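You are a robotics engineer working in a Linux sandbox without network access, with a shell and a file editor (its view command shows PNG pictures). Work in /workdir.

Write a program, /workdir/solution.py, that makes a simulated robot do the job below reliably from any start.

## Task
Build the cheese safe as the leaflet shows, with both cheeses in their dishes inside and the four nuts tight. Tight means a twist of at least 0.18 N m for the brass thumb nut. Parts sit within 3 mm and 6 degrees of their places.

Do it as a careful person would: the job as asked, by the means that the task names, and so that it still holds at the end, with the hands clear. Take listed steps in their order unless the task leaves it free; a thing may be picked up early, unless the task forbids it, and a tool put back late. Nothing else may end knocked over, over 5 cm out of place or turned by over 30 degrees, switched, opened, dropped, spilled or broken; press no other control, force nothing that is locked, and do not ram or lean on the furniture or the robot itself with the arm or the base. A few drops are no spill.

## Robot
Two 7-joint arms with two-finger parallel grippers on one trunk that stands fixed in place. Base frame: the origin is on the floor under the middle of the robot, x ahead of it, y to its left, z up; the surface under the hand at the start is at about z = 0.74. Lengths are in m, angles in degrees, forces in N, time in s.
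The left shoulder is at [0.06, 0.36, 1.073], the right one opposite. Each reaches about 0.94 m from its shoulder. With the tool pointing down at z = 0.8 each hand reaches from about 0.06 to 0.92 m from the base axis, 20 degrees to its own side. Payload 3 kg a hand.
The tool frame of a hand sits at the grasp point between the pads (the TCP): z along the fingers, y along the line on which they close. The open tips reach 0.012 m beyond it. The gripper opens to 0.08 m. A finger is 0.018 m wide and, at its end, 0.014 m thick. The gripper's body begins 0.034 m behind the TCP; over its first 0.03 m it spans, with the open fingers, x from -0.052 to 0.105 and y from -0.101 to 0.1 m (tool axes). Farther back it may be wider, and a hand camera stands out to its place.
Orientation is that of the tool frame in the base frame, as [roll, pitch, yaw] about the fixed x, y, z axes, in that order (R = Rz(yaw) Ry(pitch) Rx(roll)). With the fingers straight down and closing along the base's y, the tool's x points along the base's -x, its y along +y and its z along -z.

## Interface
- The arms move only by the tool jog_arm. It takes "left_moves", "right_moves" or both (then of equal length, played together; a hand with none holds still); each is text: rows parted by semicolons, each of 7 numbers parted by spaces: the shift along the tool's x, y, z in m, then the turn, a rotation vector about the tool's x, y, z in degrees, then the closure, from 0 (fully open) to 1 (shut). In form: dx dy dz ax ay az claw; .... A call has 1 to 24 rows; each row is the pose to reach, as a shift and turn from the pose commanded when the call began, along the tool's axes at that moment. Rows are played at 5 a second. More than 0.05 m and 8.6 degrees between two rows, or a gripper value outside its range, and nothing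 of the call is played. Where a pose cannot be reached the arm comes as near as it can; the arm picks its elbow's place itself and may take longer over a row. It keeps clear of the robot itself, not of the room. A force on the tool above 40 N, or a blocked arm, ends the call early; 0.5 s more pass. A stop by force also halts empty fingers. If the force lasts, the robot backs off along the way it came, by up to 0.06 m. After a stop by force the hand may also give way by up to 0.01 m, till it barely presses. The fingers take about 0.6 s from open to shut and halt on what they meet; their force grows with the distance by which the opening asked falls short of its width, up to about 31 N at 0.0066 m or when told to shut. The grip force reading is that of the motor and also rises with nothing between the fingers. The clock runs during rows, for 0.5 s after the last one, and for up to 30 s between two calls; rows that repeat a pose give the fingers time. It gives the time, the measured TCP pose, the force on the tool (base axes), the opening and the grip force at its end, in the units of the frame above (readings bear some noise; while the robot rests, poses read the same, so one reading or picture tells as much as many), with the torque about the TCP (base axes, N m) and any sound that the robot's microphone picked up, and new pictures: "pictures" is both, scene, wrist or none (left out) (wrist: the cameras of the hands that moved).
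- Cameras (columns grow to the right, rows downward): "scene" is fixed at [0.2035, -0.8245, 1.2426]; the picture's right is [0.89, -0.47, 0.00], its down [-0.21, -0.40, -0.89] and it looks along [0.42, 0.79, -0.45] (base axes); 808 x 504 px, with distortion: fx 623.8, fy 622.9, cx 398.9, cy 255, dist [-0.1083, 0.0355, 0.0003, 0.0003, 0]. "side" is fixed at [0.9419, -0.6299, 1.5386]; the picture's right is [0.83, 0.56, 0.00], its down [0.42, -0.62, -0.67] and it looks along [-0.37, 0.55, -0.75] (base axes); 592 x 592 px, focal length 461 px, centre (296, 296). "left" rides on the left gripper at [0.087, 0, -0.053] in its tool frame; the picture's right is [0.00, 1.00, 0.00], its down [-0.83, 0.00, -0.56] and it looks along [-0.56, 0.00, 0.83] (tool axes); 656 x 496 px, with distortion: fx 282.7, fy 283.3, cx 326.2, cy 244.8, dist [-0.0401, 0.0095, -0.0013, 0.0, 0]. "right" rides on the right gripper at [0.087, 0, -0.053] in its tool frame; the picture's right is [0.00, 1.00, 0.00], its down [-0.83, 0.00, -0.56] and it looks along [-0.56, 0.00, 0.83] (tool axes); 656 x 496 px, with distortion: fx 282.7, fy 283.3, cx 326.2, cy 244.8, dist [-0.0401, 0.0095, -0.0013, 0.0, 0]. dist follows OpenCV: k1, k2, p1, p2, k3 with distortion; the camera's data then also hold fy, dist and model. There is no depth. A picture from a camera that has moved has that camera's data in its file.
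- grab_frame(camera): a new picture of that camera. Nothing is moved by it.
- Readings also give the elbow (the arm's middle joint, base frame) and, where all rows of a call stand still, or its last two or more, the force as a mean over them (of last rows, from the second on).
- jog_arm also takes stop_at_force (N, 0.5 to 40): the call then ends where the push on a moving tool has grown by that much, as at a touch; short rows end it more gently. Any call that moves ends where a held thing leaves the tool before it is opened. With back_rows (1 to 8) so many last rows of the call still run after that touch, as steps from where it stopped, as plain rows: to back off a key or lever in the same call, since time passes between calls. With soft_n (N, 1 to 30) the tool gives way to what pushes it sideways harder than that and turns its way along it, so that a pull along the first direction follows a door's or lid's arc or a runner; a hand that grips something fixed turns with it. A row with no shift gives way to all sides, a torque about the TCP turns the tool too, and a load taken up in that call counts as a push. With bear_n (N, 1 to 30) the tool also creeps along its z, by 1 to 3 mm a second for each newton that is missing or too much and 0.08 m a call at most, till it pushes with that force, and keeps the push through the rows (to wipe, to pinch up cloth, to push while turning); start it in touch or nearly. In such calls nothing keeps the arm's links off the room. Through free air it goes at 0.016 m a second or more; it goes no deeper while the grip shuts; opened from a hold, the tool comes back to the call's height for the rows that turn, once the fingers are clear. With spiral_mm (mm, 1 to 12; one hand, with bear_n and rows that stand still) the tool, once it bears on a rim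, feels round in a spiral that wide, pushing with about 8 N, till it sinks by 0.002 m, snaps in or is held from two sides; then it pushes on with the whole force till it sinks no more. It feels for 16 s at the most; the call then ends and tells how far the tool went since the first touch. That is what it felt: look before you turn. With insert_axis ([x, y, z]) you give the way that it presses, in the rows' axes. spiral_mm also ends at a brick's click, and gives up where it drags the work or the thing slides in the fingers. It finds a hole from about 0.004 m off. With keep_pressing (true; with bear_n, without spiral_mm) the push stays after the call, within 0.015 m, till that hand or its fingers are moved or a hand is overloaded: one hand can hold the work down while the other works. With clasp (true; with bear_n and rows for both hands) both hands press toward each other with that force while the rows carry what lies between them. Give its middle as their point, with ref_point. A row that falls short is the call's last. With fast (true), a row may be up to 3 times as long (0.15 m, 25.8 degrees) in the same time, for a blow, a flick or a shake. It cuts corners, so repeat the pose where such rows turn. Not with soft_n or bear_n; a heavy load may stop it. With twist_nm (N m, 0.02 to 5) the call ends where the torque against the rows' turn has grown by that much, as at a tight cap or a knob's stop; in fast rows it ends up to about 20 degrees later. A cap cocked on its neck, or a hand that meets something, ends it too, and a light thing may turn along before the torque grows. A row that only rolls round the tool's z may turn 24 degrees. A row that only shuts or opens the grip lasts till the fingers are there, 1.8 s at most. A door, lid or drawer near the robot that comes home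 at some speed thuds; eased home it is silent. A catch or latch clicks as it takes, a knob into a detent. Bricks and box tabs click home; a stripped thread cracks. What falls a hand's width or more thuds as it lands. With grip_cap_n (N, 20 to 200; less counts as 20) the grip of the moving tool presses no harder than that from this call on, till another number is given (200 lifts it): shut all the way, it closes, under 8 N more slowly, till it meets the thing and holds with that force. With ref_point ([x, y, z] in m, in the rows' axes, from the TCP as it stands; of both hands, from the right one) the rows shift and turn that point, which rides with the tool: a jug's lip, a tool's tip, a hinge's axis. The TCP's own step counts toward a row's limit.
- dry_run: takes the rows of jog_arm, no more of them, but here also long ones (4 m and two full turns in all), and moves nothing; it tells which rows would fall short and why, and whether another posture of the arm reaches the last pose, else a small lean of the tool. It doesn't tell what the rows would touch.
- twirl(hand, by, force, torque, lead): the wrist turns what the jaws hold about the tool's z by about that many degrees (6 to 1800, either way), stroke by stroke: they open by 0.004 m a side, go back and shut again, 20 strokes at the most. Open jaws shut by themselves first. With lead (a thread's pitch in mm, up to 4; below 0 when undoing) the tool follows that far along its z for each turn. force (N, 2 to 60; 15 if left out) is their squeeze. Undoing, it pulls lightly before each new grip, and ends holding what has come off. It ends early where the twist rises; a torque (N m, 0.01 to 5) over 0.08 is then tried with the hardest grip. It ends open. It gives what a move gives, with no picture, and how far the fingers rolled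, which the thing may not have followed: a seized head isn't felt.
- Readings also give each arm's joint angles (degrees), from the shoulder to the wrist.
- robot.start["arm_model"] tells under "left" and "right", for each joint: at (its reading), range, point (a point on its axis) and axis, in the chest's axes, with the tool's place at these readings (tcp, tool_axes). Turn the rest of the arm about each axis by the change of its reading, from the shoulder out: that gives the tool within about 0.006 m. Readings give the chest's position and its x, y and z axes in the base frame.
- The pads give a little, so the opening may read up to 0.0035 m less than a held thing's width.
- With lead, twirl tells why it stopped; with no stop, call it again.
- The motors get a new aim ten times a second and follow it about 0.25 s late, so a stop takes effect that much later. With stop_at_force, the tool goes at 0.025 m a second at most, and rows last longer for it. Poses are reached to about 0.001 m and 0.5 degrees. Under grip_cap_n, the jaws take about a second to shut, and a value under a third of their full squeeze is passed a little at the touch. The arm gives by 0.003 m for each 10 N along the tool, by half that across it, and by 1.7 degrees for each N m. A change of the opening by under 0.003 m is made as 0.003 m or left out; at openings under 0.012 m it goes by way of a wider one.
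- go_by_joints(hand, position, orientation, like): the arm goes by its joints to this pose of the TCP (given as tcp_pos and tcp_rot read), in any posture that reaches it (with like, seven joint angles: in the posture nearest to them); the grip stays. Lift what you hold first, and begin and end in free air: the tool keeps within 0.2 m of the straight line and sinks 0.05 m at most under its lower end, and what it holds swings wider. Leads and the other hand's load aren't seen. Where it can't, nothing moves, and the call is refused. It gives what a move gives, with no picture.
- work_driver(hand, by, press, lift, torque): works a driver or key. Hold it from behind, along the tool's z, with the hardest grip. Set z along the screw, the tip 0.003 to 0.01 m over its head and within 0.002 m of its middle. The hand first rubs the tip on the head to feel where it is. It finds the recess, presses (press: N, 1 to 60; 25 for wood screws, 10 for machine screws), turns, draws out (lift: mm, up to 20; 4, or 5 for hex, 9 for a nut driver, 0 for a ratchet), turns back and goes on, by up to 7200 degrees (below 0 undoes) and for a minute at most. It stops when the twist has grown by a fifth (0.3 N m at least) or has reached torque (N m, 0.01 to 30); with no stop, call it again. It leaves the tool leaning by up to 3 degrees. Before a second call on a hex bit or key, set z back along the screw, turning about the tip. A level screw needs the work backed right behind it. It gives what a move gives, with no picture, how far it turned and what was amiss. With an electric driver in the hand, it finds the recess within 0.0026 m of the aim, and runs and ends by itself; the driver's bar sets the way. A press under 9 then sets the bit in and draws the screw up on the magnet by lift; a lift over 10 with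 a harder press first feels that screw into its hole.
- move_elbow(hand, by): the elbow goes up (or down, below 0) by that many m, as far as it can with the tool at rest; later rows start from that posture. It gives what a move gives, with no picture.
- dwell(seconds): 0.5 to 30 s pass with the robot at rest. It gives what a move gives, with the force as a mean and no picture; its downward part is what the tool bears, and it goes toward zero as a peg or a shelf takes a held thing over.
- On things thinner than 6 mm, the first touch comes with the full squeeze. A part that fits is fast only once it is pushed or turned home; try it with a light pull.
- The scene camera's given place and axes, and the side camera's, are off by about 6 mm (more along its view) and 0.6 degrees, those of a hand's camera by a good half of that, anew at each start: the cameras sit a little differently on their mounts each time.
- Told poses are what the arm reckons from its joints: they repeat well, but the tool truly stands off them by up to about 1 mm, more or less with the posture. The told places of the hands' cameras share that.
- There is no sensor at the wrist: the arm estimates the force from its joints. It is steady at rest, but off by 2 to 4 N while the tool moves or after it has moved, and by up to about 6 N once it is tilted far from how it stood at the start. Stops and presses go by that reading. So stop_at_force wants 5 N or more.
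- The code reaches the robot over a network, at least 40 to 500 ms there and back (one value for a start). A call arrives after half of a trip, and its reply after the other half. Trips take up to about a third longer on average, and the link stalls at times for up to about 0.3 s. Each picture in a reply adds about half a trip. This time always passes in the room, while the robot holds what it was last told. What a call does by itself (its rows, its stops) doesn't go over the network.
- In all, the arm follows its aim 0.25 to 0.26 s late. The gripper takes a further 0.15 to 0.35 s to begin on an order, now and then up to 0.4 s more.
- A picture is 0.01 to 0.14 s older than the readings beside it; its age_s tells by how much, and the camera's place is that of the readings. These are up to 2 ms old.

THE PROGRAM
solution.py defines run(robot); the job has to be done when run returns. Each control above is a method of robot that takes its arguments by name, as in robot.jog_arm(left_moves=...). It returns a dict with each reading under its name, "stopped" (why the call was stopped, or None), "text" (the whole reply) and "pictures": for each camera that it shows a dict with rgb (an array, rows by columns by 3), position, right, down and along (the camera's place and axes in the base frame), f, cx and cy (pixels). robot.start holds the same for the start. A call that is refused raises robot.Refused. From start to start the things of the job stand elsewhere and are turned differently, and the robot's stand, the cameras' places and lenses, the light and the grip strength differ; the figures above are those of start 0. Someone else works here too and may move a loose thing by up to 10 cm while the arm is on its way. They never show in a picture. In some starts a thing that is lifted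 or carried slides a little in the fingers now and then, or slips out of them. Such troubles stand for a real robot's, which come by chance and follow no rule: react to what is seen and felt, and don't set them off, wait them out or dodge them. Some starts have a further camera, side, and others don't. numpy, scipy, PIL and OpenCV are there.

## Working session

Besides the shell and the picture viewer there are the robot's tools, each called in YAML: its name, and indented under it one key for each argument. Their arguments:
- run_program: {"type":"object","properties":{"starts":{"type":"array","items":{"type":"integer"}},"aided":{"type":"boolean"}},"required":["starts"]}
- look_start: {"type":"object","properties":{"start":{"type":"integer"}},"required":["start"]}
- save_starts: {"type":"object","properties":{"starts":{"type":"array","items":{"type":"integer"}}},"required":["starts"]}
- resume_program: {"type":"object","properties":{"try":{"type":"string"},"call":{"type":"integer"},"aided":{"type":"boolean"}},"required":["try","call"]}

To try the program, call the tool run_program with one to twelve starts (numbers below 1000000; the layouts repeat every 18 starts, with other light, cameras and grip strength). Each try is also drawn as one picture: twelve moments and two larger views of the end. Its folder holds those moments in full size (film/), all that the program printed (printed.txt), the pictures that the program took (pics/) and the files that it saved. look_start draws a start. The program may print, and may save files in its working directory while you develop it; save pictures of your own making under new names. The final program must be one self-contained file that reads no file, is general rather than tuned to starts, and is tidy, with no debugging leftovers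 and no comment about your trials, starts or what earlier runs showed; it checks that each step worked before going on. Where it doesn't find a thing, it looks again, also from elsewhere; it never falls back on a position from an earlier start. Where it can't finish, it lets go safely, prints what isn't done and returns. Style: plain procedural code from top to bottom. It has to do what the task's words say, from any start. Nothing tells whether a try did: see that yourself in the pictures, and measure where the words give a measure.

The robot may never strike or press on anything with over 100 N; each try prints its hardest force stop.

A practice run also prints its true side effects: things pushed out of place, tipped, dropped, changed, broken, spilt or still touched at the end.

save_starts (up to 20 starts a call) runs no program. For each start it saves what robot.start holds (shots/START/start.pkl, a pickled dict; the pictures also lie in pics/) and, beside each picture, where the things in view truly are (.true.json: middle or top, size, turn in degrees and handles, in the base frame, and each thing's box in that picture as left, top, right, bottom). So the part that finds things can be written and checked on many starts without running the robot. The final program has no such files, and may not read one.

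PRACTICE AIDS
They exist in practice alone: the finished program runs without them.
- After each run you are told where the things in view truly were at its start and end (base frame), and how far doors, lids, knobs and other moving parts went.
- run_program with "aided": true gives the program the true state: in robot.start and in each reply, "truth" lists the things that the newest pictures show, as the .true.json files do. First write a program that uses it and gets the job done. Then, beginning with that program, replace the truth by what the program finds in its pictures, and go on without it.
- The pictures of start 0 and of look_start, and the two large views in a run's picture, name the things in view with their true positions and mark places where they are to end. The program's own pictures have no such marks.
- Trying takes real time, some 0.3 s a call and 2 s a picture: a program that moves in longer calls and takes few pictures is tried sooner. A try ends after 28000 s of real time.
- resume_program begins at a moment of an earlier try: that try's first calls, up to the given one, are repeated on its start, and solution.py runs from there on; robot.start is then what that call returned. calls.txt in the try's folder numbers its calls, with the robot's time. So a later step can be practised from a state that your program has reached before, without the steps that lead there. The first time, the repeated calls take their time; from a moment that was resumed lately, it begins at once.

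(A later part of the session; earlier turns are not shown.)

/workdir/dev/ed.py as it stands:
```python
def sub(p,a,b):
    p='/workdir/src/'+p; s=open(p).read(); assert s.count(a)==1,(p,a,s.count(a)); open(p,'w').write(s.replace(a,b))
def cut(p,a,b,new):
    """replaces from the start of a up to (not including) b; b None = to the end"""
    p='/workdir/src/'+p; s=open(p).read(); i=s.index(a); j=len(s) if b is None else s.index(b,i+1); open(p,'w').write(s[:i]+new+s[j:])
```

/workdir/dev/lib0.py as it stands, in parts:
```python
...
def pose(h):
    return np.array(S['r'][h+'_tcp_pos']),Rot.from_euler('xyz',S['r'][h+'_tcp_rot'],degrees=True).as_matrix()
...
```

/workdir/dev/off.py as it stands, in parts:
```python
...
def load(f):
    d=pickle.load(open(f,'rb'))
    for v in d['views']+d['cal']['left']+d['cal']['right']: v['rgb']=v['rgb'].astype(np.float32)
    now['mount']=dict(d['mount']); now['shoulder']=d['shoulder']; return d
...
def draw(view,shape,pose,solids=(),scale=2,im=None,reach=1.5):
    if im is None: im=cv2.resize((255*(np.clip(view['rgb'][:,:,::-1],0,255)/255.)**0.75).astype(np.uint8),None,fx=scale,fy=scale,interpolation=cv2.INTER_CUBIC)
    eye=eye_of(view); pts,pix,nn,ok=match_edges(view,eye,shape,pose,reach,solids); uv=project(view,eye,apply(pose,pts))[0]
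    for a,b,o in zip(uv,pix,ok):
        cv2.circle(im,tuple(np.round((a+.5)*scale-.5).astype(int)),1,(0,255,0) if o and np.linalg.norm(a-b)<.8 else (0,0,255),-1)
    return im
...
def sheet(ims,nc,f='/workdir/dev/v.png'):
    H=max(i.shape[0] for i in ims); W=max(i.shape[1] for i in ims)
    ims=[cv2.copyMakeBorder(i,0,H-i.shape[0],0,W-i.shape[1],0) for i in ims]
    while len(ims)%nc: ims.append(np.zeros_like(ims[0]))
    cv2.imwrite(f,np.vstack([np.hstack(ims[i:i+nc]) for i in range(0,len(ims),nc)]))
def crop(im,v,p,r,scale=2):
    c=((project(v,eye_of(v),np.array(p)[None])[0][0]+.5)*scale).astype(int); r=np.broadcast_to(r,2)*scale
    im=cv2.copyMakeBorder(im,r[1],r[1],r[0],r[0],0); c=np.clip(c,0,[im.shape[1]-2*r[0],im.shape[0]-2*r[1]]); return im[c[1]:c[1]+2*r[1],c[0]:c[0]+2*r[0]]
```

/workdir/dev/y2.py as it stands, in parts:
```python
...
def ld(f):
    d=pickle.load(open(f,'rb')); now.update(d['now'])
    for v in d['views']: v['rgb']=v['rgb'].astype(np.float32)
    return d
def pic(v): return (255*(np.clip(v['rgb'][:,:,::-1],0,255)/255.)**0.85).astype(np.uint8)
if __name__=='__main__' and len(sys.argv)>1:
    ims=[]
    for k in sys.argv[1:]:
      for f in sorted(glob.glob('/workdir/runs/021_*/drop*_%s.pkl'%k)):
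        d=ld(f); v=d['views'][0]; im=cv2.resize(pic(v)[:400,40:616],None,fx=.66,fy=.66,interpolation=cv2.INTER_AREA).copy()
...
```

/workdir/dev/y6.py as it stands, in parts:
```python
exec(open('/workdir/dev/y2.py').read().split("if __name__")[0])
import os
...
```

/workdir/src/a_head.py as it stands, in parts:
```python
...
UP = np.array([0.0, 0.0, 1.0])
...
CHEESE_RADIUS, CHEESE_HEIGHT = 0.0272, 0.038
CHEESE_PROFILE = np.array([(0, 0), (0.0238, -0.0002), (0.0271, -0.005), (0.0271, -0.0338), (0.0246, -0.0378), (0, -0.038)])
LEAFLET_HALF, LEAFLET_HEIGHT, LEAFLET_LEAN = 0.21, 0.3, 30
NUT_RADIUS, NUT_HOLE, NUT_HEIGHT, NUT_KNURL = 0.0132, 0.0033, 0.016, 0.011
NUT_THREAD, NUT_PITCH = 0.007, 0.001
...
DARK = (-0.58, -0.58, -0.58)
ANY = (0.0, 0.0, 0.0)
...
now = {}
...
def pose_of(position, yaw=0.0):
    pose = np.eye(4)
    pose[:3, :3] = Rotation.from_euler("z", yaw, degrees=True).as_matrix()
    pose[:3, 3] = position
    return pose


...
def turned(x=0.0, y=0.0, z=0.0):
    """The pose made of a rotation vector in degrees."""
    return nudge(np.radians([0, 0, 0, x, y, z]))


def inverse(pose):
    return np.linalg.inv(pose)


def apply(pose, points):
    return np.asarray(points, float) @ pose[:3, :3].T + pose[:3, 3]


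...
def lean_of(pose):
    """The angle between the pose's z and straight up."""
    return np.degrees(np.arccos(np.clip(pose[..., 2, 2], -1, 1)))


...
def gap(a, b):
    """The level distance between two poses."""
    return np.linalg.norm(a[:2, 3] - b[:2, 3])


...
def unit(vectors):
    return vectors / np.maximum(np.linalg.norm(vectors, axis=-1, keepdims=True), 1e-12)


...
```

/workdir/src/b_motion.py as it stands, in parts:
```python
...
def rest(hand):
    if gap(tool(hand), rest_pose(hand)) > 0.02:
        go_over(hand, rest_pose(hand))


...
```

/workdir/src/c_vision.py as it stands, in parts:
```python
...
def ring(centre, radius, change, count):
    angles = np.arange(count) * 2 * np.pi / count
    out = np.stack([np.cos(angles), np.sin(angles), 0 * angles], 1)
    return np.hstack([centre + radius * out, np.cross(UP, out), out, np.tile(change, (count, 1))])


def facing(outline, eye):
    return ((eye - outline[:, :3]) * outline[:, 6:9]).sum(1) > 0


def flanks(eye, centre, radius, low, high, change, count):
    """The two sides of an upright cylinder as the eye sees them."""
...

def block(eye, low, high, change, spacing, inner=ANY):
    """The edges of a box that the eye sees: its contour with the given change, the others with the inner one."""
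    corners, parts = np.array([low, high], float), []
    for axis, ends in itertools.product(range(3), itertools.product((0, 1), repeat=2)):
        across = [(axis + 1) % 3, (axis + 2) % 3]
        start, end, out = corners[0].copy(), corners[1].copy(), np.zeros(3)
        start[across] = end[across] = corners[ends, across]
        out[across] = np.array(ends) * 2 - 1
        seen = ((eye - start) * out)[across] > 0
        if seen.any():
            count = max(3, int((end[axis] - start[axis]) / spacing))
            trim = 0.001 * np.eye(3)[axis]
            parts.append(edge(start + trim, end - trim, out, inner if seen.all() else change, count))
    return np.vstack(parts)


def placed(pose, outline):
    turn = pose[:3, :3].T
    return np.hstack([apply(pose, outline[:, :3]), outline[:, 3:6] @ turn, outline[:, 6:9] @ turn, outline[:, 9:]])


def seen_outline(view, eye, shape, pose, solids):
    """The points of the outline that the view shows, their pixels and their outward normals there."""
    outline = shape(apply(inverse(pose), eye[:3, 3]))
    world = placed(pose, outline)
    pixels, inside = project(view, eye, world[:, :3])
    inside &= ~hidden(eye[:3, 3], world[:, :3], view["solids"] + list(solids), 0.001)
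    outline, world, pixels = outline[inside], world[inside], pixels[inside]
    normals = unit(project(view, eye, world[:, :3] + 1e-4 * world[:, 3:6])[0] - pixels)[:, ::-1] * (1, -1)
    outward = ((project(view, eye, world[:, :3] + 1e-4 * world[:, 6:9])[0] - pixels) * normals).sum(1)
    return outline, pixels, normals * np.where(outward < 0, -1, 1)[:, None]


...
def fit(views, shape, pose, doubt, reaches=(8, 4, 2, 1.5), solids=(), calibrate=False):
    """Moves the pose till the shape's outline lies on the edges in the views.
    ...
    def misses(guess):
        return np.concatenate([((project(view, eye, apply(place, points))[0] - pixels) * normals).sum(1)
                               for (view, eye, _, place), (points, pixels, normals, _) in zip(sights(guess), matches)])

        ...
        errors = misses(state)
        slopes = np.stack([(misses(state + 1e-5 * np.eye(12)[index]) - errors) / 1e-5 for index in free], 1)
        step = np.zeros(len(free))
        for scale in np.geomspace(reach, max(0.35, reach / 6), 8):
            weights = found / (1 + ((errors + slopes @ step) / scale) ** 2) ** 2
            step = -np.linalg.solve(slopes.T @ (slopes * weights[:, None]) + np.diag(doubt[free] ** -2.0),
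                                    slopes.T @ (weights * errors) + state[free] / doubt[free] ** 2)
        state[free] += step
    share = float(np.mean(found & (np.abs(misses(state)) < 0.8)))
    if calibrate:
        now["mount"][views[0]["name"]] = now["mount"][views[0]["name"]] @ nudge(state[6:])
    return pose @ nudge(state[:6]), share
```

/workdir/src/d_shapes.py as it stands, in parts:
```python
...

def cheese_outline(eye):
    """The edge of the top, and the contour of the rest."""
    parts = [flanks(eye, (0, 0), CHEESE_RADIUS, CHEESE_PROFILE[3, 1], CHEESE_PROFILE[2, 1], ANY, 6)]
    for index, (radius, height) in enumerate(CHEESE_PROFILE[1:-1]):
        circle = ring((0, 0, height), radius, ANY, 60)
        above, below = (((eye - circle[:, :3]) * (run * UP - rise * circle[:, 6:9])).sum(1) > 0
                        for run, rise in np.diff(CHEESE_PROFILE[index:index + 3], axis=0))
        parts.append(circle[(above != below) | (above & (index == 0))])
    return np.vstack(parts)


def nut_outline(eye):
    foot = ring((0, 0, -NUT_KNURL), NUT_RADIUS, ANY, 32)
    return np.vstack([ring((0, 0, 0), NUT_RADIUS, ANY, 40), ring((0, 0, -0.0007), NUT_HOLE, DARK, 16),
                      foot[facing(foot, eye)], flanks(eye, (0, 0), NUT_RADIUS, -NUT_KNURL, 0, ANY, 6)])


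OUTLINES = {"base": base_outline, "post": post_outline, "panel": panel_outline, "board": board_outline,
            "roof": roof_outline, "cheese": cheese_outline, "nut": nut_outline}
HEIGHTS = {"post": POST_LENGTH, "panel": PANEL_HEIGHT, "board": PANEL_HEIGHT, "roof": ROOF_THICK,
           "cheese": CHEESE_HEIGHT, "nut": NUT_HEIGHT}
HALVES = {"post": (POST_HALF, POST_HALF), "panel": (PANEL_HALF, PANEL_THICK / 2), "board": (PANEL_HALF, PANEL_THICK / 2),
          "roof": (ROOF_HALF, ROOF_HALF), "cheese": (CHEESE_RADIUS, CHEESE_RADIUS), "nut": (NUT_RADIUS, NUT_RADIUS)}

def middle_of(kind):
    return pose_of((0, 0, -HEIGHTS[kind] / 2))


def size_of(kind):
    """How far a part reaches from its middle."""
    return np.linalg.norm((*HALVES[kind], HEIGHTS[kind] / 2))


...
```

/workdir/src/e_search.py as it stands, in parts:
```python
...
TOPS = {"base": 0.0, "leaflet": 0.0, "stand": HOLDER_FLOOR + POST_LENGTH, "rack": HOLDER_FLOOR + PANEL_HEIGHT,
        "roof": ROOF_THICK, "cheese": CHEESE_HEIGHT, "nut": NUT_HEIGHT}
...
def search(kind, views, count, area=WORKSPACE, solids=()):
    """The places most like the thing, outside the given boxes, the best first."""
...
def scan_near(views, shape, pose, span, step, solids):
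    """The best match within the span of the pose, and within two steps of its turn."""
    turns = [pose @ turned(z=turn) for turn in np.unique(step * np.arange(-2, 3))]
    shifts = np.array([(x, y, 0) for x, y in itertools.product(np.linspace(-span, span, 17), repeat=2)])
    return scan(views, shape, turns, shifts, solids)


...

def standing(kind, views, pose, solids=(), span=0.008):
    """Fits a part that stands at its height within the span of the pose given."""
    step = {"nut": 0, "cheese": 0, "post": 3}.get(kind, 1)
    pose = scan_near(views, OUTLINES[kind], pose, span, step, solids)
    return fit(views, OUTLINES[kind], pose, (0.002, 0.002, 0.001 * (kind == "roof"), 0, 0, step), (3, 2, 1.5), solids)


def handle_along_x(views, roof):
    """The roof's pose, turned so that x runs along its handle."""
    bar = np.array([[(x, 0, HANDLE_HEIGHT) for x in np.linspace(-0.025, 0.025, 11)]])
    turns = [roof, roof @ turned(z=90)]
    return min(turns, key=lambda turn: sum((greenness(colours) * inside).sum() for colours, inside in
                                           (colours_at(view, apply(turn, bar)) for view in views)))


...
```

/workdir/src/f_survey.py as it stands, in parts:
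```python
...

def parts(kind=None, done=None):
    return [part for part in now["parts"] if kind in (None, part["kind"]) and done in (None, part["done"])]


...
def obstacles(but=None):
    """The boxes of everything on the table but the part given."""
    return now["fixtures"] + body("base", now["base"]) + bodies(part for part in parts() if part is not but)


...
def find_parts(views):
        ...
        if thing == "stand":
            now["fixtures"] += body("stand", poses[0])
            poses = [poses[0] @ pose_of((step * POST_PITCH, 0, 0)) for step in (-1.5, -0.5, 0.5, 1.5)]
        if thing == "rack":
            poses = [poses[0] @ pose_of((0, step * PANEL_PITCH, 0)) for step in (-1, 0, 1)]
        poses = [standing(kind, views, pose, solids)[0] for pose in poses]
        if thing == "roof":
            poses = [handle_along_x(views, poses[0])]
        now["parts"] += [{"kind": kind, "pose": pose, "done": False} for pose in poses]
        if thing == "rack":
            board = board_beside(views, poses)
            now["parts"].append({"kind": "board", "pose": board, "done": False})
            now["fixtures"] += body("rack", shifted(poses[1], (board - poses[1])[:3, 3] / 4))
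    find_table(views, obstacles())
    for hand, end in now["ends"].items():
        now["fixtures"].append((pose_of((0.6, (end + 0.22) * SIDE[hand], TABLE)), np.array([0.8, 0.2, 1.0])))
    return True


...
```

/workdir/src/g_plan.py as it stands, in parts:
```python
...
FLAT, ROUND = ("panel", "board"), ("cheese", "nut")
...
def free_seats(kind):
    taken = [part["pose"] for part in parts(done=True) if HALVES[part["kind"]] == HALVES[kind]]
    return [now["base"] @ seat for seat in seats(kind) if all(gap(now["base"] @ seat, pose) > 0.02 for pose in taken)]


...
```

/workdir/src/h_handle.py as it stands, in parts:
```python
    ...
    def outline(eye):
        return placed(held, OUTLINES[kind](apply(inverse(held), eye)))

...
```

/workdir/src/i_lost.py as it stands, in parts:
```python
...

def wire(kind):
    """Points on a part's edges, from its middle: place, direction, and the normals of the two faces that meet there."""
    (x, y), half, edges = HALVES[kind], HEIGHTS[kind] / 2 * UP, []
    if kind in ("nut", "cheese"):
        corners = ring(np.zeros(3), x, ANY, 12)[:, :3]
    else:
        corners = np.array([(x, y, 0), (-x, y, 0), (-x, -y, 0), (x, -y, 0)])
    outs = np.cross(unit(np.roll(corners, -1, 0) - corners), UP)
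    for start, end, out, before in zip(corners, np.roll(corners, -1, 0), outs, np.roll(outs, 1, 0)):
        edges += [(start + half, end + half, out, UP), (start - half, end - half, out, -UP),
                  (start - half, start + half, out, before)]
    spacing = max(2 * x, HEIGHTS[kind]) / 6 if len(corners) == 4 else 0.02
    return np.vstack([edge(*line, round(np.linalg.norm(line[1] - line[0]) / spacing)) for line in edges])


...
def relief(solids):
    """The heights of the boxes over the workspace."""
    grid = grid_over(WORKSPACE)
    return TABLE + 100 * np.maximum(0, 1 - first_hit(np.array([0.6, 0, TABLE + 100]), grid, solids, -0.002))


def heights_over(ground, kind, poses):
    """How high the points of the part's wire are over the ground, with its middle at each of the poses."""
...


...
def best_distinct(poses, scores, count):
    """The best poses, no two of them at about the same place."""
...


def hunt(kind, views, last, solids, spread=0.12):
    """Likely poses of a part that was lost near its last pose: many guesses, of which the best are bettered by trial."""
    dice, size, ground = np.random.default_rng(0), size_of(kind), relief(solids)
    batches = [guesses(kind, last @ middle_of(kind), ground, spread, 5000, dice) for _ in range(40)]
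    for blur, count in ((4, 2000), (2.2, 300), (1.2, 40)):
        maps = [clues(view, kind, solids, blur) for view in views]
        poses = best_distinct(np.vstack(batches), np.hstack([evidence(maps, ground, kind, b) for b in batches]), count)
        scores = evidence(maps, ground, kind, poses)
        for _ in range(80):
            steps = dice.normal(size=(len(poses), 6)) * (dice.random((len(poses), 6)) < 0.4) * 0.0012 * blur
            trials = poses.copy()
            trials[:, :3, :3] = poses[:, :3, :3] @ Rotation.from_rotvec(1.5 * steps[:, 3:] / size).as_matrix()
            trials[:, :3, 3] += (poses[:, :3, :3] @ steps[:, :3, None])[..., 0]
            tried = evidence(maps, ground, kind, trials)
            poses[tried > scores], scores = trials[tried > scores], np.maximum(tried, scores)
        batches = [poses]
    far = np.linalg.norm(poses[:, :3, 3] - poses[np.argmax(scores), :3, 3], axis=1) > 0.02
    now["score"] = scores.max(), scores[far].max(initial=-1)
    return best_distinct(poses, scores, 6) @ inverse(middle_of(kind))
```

```bash
cd /workdir && cat > /tmp/e.py <<'EOF'
exec(open('/workdir/dev/ed.py').read())
sub('a_head.py','NUT_RADIUS, NUT_HOLE, NUT_HEIGHT, NUT_KNURL = 0.0132, 0.0033, 0.016, 0.011','NUT_RADIUS, NUT_COLLAR, NUT_HOLE, NUT_HEIGHT, NUT_KNURL = 0.0132, 0.008, 0.0033, 0.016, 0.011')
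sub('c_vision.py','''def seen_outline(''','''def moved(shape, pose):
    """The shape, put at the pose."""
    return lambda eye: placed(pose, shape(apply(inverse(pose), eye)))


def seen_outline(''')
sub('c_vision.py','''def block(''','''def drum(eye, radius, low, high, count):
    """The edges of an upright cylinder that the eye sees."""
    rims = ((ring(high * UP, radius, ANY, count), eye[2] > high), (ring(low * UP, radius, ANY, count), eye[2] < low))
    return np.vstack([rim[facing(rim, eye) | whole] for rim, whole in rims] + [flanks(eye, (0, 0), radius, low, high, ANY, 6)])


def block(''')
sub('c_vision.py','share = float(np.mean(found & (np.abs(misses(state)) < 0.8)))','share = np.sum(found & (np.abs(misses(state)) < 0.8)) / (len(found) + 8)')
cut('d_shapes.py','def cheese_outline(','OUTLINES =','''def cheese_outline(eye):
    """The edge of the face that shows, and the contour of the rest."""
    if eye[2] < -CHEESE_HEIGHT / 2 - 1e-6:
        return moved(cheese_outline, flip_of("cheese"))(eye)
    parts = [flanks(eye, (0, 0), CHEESE_RADIUS, CHEESE_PROFILE[3, 1], CHEESE_PROFILE[2, 1], ANY, 6)]
    for index, (radius, height) in enumerate(CHEESE_PROFILE[1:-1]):
        circle = ring((0, 0, height), radius, ANY, 60)
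        above, below = (((eye - circle[:, :3]) * (run * UP - rise * circle[:, 6:9])).sum(1) > 0
                        for run, rise in np.diff(CHEESE_PROFILE[index:index + 3], axis=0))
        parts.append(circle[(above != below) | (above & (index == 0))])
    return np.vstack(parts)


def nut_outline(eye):
    parts, slope = [drum(eye, NUT_RADIUS, -NUT_KNURL, 0, 40)], unit(eye)[2]
    if slope < 0.3:
        parts.append(drum(eye, NUT_COLLAR, -NUT_HEIGHT, -NUT_KNURL, 20))
    if abs(slope) > 0.3:
        parts.append(ring((0, 0, -0.0007 if slope > 0 else 0.0007 - NUT_HEIGHT), NUT_HOLE, DARK, 16))
    return np.vstack(parts)


''')
sub('d_shapes.py','''def size_of(''','''def flip_of(kind):
    """Turns a part end over end about its middle."""
    return pose_of((0, 0, -HEIGHTS[kind])) @ turned(x=180)


def size_of(''')
cut('e_search.py','def standing(','def handle_along_x(','''def standing(kind, views, pose, solids=(), span=0.008):
    """Fits a part that keeps the height and the lean of the pose given, and stands within the span of it."""
    step, level = {"nut": 0, "cheese": 0, "post": 3}.get(kind, 1), pose_of(pose[:3, 3])
    shape = moved(OUTLINES[kind], inverse(level) @ pose)
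    found, share = fit(views, shape, scan_near(views, shape, level, span, step, solids),
                       (0.002, 0.002, 0.001 * (kind == "roof"), 0, 0, step), (3, 2, 1.5), solids)
    return found @ inverse(level) @ pose, share


''')
sub('f_survey.py','''now["parts"] += [{"kind": kind, "pose": pose, "done": False} for pose in poses]''','''now["parts"] += [new_part(kind, pose) for pose in poses]''')
sub('f_survey.py','''now["parts"].append({"kind": "board", "pose": board, "done": False})''','''now["parts"].append(new_part("board", board))''')
sub('f_survey.py','''def parts(kind''','''def new_part(kind, pose):
    return {"kind": kind, "pose": pose, "home": pose, "done": False, "lost": False, "tried": []}


def parts(kind''')
cut('i_lost.py','    far = np.linalg.norm',None,'''    return best_distinct(poses, scores, 12) @ inverse(middle_of(kind))


def levelled(kind, pose):
    """A round part in the same place: upright, upside down, and on its side either way round."""
    axis = pose[:3, 2]
    middle = pose_of((pose @ middle_of(kind))[:3, 3], np.degrees(np.arctan2(axis[1], axis[0])))
    return [middle @ turned(y=slant) @ inverse(middle_of(kind)) for slant in (0, 90, 180, 270)]


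def best_fit(kind, views, poses, solids):
    """The best of the fits that start from these poses and leave all of the pose free."""
    if kind in ROUND:
        poses = list(poses) + [level for pose in poses for level in levelled(kind, pose)]
    doubt = (0.004, 0.004, 0.004, 6, 6, 6 * (kind not in ROUND))
    fits = [fit(views, OUTLINES[kind], pose, doubt, (6, 3, 2, 1.5), solids) for pose in poses]
    return max(fits, key=lambda result: result[1], default=(None, 0.0))


def empty_homes(part):
    """Where parts of its shape stood at the start, and no other one stands now."""
    alike = [other for other in parts() if HALVES[other["kind"]] == HALVES[part["kind"]]]
    return [other["home"] for other in alike
            if all(gap(other["home"], third["pose"]) > 0.02 for third in alike if third is not part)]


def locate(part, views, spread):
    """Where the views show a lost part, and how much of its outline. It may well be in a seat, or back at home."""
    kind, last, solids = part["kind"], part["pose"], obstacles(part)
    places = [standing(kind, views, pose, solids, 0.012)[0] for pose in [last] + empty_homes(part) + free_seats(kind)
              if gap(pose, last) < 0.15]
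    if kind in TOPS:
        places += search(kind, views, 3, solids=solids)
    best = best_fit(kind, views, places, solids)
    if best[1] < SURE:
        best = max(best, best_fit(kind, views, hunt(kind, views, last, solids, spread), solids), key=lambda result: result[1])
    return best


''')
sub('i_lost.py','def wire(kind)','''SURE, LIKELY = 0.8, 0.5


def wire(kind)''')
EOF
python3 /tmp/e.py
cat > dev/y4.py <<'EOF'
exec(open('/workdir/dev/y2.py').read().split("if __name__")[0])
import os
CF='/workdir/dev/hunts_%s.pkl'%sys.argv[1]
C=pickle.load(open(CF,'rb')) if os.path.exists(CF) else {}
_hunt=hunt; _bf=best_fit
def hunt(*a):
    if f not in C: C[f]=_hunt(*a)
    return C[f]
def best_fit(*a):
    r=_bf(*a); LOG.append(r[1]); return r
ims=[]; tag=sys.argv[1]; SURE=2
for k in sys.argv[2:]:
  for f in sorted(glob.glob('/workdir/runs/021_*/drop*_%s.pkl'%k if '/' not in k else '/workdir/runs/021_start%s*'%k)):
    first=pickle.load(open(sorted(glob.glob(os.path.dirname(f)+'/cp*.pkl'))[0],'rb'))
    homes=[v for v in (pickle.load(open(g,'rb')) for g in sorted(glob.glob(os.path.dirname(f)+'/v0[34]*.pkl'))) if v['now']['parts']][0]['now']['parts']
    d=ld(f); V=d['views']; p=d['part']; kind=p['kind']; t=time.time(); LOG=[]
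    now['parts'].append(p); S=obstacles(p)
    def empty_homes(part): return [o['pose'] for o in homes if HALVES[o['kind']]==HALVES[kind] and all(gap(o['pose'],t['pose'])>0.02 for t in parts() if t is not part)]
    q,s=locate(p,V,0.12); t=time.time()-t
    name=f.split('start')[1][:-4]; m=q@middle_of(kind)
    print(name,'%.0fs known %.2f hunt %.2f'%(t,*LOG),'lean %.0f low %.0f off %.0f'%(lean_of(q),heights_over(relief([]),kind,m[None]).min()*1e3,gap(m,p['pose'])*1e3),flush=True)
    for v in V[:2]:
        im=cv2.resize(crop(draw(v,OUTLINES[kind],q,S,2),v,m[:3,3],{'nut':35,'cheese':70}.get(kind,120),2),(190,190),interpolation=cv2.INTER_AREA); cv2.putText(im,name,(2,14),0,.4,(255,0,0),1); ims.append(im)
pickle.dump(C,open(CF,'wb'))
sheet(ims,8,'/workdir/dev/%s.png'%tag)
EOF
rm dev/hunts.pkl; export OMP_NUM_THREADS=1; (python3 dev/y4.py a nut > /tmp/a.txt 2>&1 &  python3 dev/y4.py b cheese post > /tmp/b.txt 2>&1; wait); cat /tmp/a.txt /tmp/b.txt
```

```text
115/drop048_nut 12s known 0.39 hunt 0.86 lean 4 low 29 off 38
115/drop201_nut 12s known 0.86 hunt 0.90 lean 2 low 29 off 86
199/drop043_nut 13s known 0.65 hunt 0.87 lean 1 low 13 off 285
199/drop199_nut 12s known 0.91 hunt 0.56 lean 2 low 6 off 1
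200/drop042_nut 13s known 0.36 hunt 0.83 lean 179 low 31 off 23
200/drop299_nut 12s known 0.87 hunt 0.89 lean 178 low 31 off 193
203/drop043_nut 13s known 0.83 hunt 0.82 lean 178 low 7 off 169
203/drop255_nut 12s known 0.89 hunt 0.89 lean 2 low 7 off 2
206/drop043_nut 12s known 0.86 hunt 0.87 lean 0 low 7 off 267
209/drop047_nut 13s known 0.87 hunt 0.88 lean 1 low 7 off 1
209/drop239_nut 13s known 0.83 hunt 0.84 lean 1 low 145 off 1
210/drop049_nut 13s known 0.89 hunt 0.61 lean 1 low 7 off 1
210/drop204_nut 14s known 0.88 hunt 0.88 lean 167 low 29 off 38
213/drop041_nut 14s known 0.86 hunt 0.89 lean 1 low 9 off 215
213/drop203_nut 13s known 0.89 hunt 0.88 lean 2 low 145 off 1
214/drop044_nut 14s known 0.88 hunt 0.89 lean 3 low 8 off 150
214/drop259_nut 13s known 0.42 hunt 0.87 lean 0 low 36 off 37
215/drop047_nut 13s known 0.85 hunt 0.86 lean 15 low 144 off 0
215/drop313_nut 12s known 0.39 hunt 0.91 lean 1 low 144 off 162
115/drop065_cheese 21s known 0.68 hunt 0.70 lean 0 low -2 off 16
200/drop061_cheese 21s known 0.68 hunt 0.71 lean 91 low -2 off 410
203/drop063_cheese 22s known 0.75 hunt 0.75 lean 1 low 24 off 1
206/drop063_cheese 22s known 0.80 hunt 0.82 lean 0 low -0 off 203
209/drop068_cheese 21s known 0.66 hunt 0.65 lean 1 low 24 off 2
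210/drop067_cheese 21s known 0.73 hunt 0.74 lean 14 low 0 off 72
213/drop062_cheese 22s known 0.75 hunt 0.75 lean 169 low 24 off 12
214/drop064_cheese 23s known 0.77 hunt 0.77 lean 13 low 24 off 15
115/drop133_post 15s known 0.18 hunt 0.88 lean 84 low -1 off 59
199/drop087_post 15s known 0.28 hunt 0.91 lean 0 low 12 off 44
200/drop233_post 15s known 0.89 hunt 0.89 lean 0 low 12 off 0
203/drop175_post 14s known 0.92 hunt 0.92 lean 0 low 12 off 1
206/drop135_post 14s known 0.25 hunt 0.81 lean 115 low -1 off 113
209/drop166_post 14s known 0.30 hunt 0.90 lean 0 low 11 off 53
210/drop135_post 14s known 0.24 hunt 0.90 lean 0 low 12 off 31
213/drop134_post 13s known 0.31 hunt 0.88 lean 0 low 11 off 39
214/drop188_post 13s known 0.17 hunt 0.67 lean 90 low -3 off 96
215/drop123_post 13s known 0.22 hunt 0.88 lean 91 low -2 off 155
```

```bash
cd /workdir && cp dev/b.png /tmp/b0.png && cat > /tmp/e.py <<'EOF'
exec(open('/workdir/dev/ed.py').read())
sub('i_lost.py','''    if kind in ("nut", "cheese"):
        corners = ring(np.zeros(3), x, ANY, 12)[:, :3]
    else:
        corners = np.array([(x, y, 0), (-x, y, 0), (-x, -y, 0), (x, -y, 0)])''','''    if kind in ROUND:
        corners, spacing = ring(np.zeros(3), x, ANY, 12)[:, :3], 0.7 * x
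    else:
        corners, spacing = np.array([(x, y, 0), (-x, y, 0), (-x, -y, 0), (x, -y, 0)]), max(2 * x, HEIGHTS[kind]) / 6''')
sub('i_lost.py','''    spacing = max(2 * x, HEIGHTS[kind]) / 6 if len(corners) == 4 else 0.02
''','')
EOF
python3 /tmp/e.py; rm dev/hunts_a.pkl; export OMP_NUM_THREADS=1; (python3 dev/y4.py a nut > /tmp/a.txt 2>&1 &  python3 dev/y4.py c board panel > /tmp/b.txt 2>&1; wait); cat /tmp/a.txt /tmp/b.txt
```

```text
115/drop048_nut 20s known 0.39 hunt 0.87 lean 3 low 21 off 38
115/drop201_nut 20s known 0.86 hunt 0.89 lean 2 low 21 off 86
199/drop043_nut 21s known 0.65 hunt 0.85 lean 96 low 42 off 214
199/drop199_nut 19s known 0.91 hunt 0.84 lean 2 low -2 off 1
200/drop042_nut 21s known 0.36 hunt 0.82 lean 179 low 23 off 23
200/drop299_nut 18s known 0.87 hunt 0.88 lean 179 low 23 off 194
203/drop043_nut 20s known 0.83 hunt 0.82 lean 178 low -1 off 169
203/drop255_nut 19s known 0.89 hunt 0.88 lean 2 low -1 off 2
206/drop043_nut 18s known 0.86 hunt 0.88 lean 0 low -1 off 267
209/drop047_nut 18s known 0.87 hunt 0.88 lean 1 low -1 off 1
209/drop239_nut 19s known 0.83 hunt 0.84 lean 1 low 137 off 1
210/drop049_nut 20s known 0.89 hunt 0.90 lean 1 low -1 off 1
210/drop204_nut 21s known 0.88 hunt 0.88 lean 167 low 21 off 38
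213/drop041_nut 22s known 0.86 hunt 0.86 lean 2 low 1 off 215
213/drop203_nut 21s known 0.89 hunt 0.88 lean 2 low 137 off 1
214/drop044_nut 21s known 0.88 hunt 0.88 lean 180 low -0 off 197
214/drop259_nut 22s known 0.42 hunt 0.87 lean 5 low 27 off 37
215/drop047_nut 22s known 0.85 hunt 0.84 lean 16 low 136 off 0
215/drop313_nut 21s known 0.39 hunt 0.92 lean 1 low 136 off 163
115/drop167_board 15s known 0.47 hunt 0.85 lean 91 low -3 off 229
199/drop164_board 16s known 0.41 hunt 0.84 lean 91 low 23 off 63
200/drop267_board 16s known 0.78 hunt 0.69 lean 0 low 12 off 42
203/drop218_board 16s known 0.87 hunt 0.87 lean 0 low 28 off 2
206/drop170_board 16s known 0.44 hunt 0.85 lean 0 low -1 off 172
209/drop202_board 16s known 0.79 hunt 0.49 lean 0 low 27 off 6
210/drop169_board 15s known 0.41 hunt 0.84 lean 111 low -1 off 73
213/drop167_board 14s known 0.76 hunt 0.68 lean 0 low 10 off 1
214/drop224_board 15s known 0.49 hunt 0.69 lean 90 low -0 off 150
215/drop278_board 15s known 0.70 hunt 0.65 lean 6 low 11 off 4
115/drop183_panel 14s known 0.97 hunt 0.65 lean 0 low 11 off 41
199/drop180_panel 14s known 0.28 hunt 0.91 lean 0 low 29 off 30
200/drop282_panel 13s known 0.97 hunt 0.00 lean 0 low 12 off 0
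203/drop236_panel 14s known 0.95 hunt 0.40 lean 0 low 11 off 25
206/drop186_panel 15s known 0.89 hunt 0.67 lean 0 low 12 off 44
209/drop219_panel 16s known 0.55 hunt 0.71 lean 4 low 27 off 361
210/drop187_panel 17s known 0.94 hunt 0.77 lean 0 low 28 off 0
213/drop183_panel 16s known 0.22 hunt 0.79 lean 76 low 1 off 241
214/drop241_panel 16s known 0.20 hunt 0.89 lean 93 low 1 off 290
215/drop294_panel 16s known 0.43 hunt 0.94 lean 0 low 30 off 35
```

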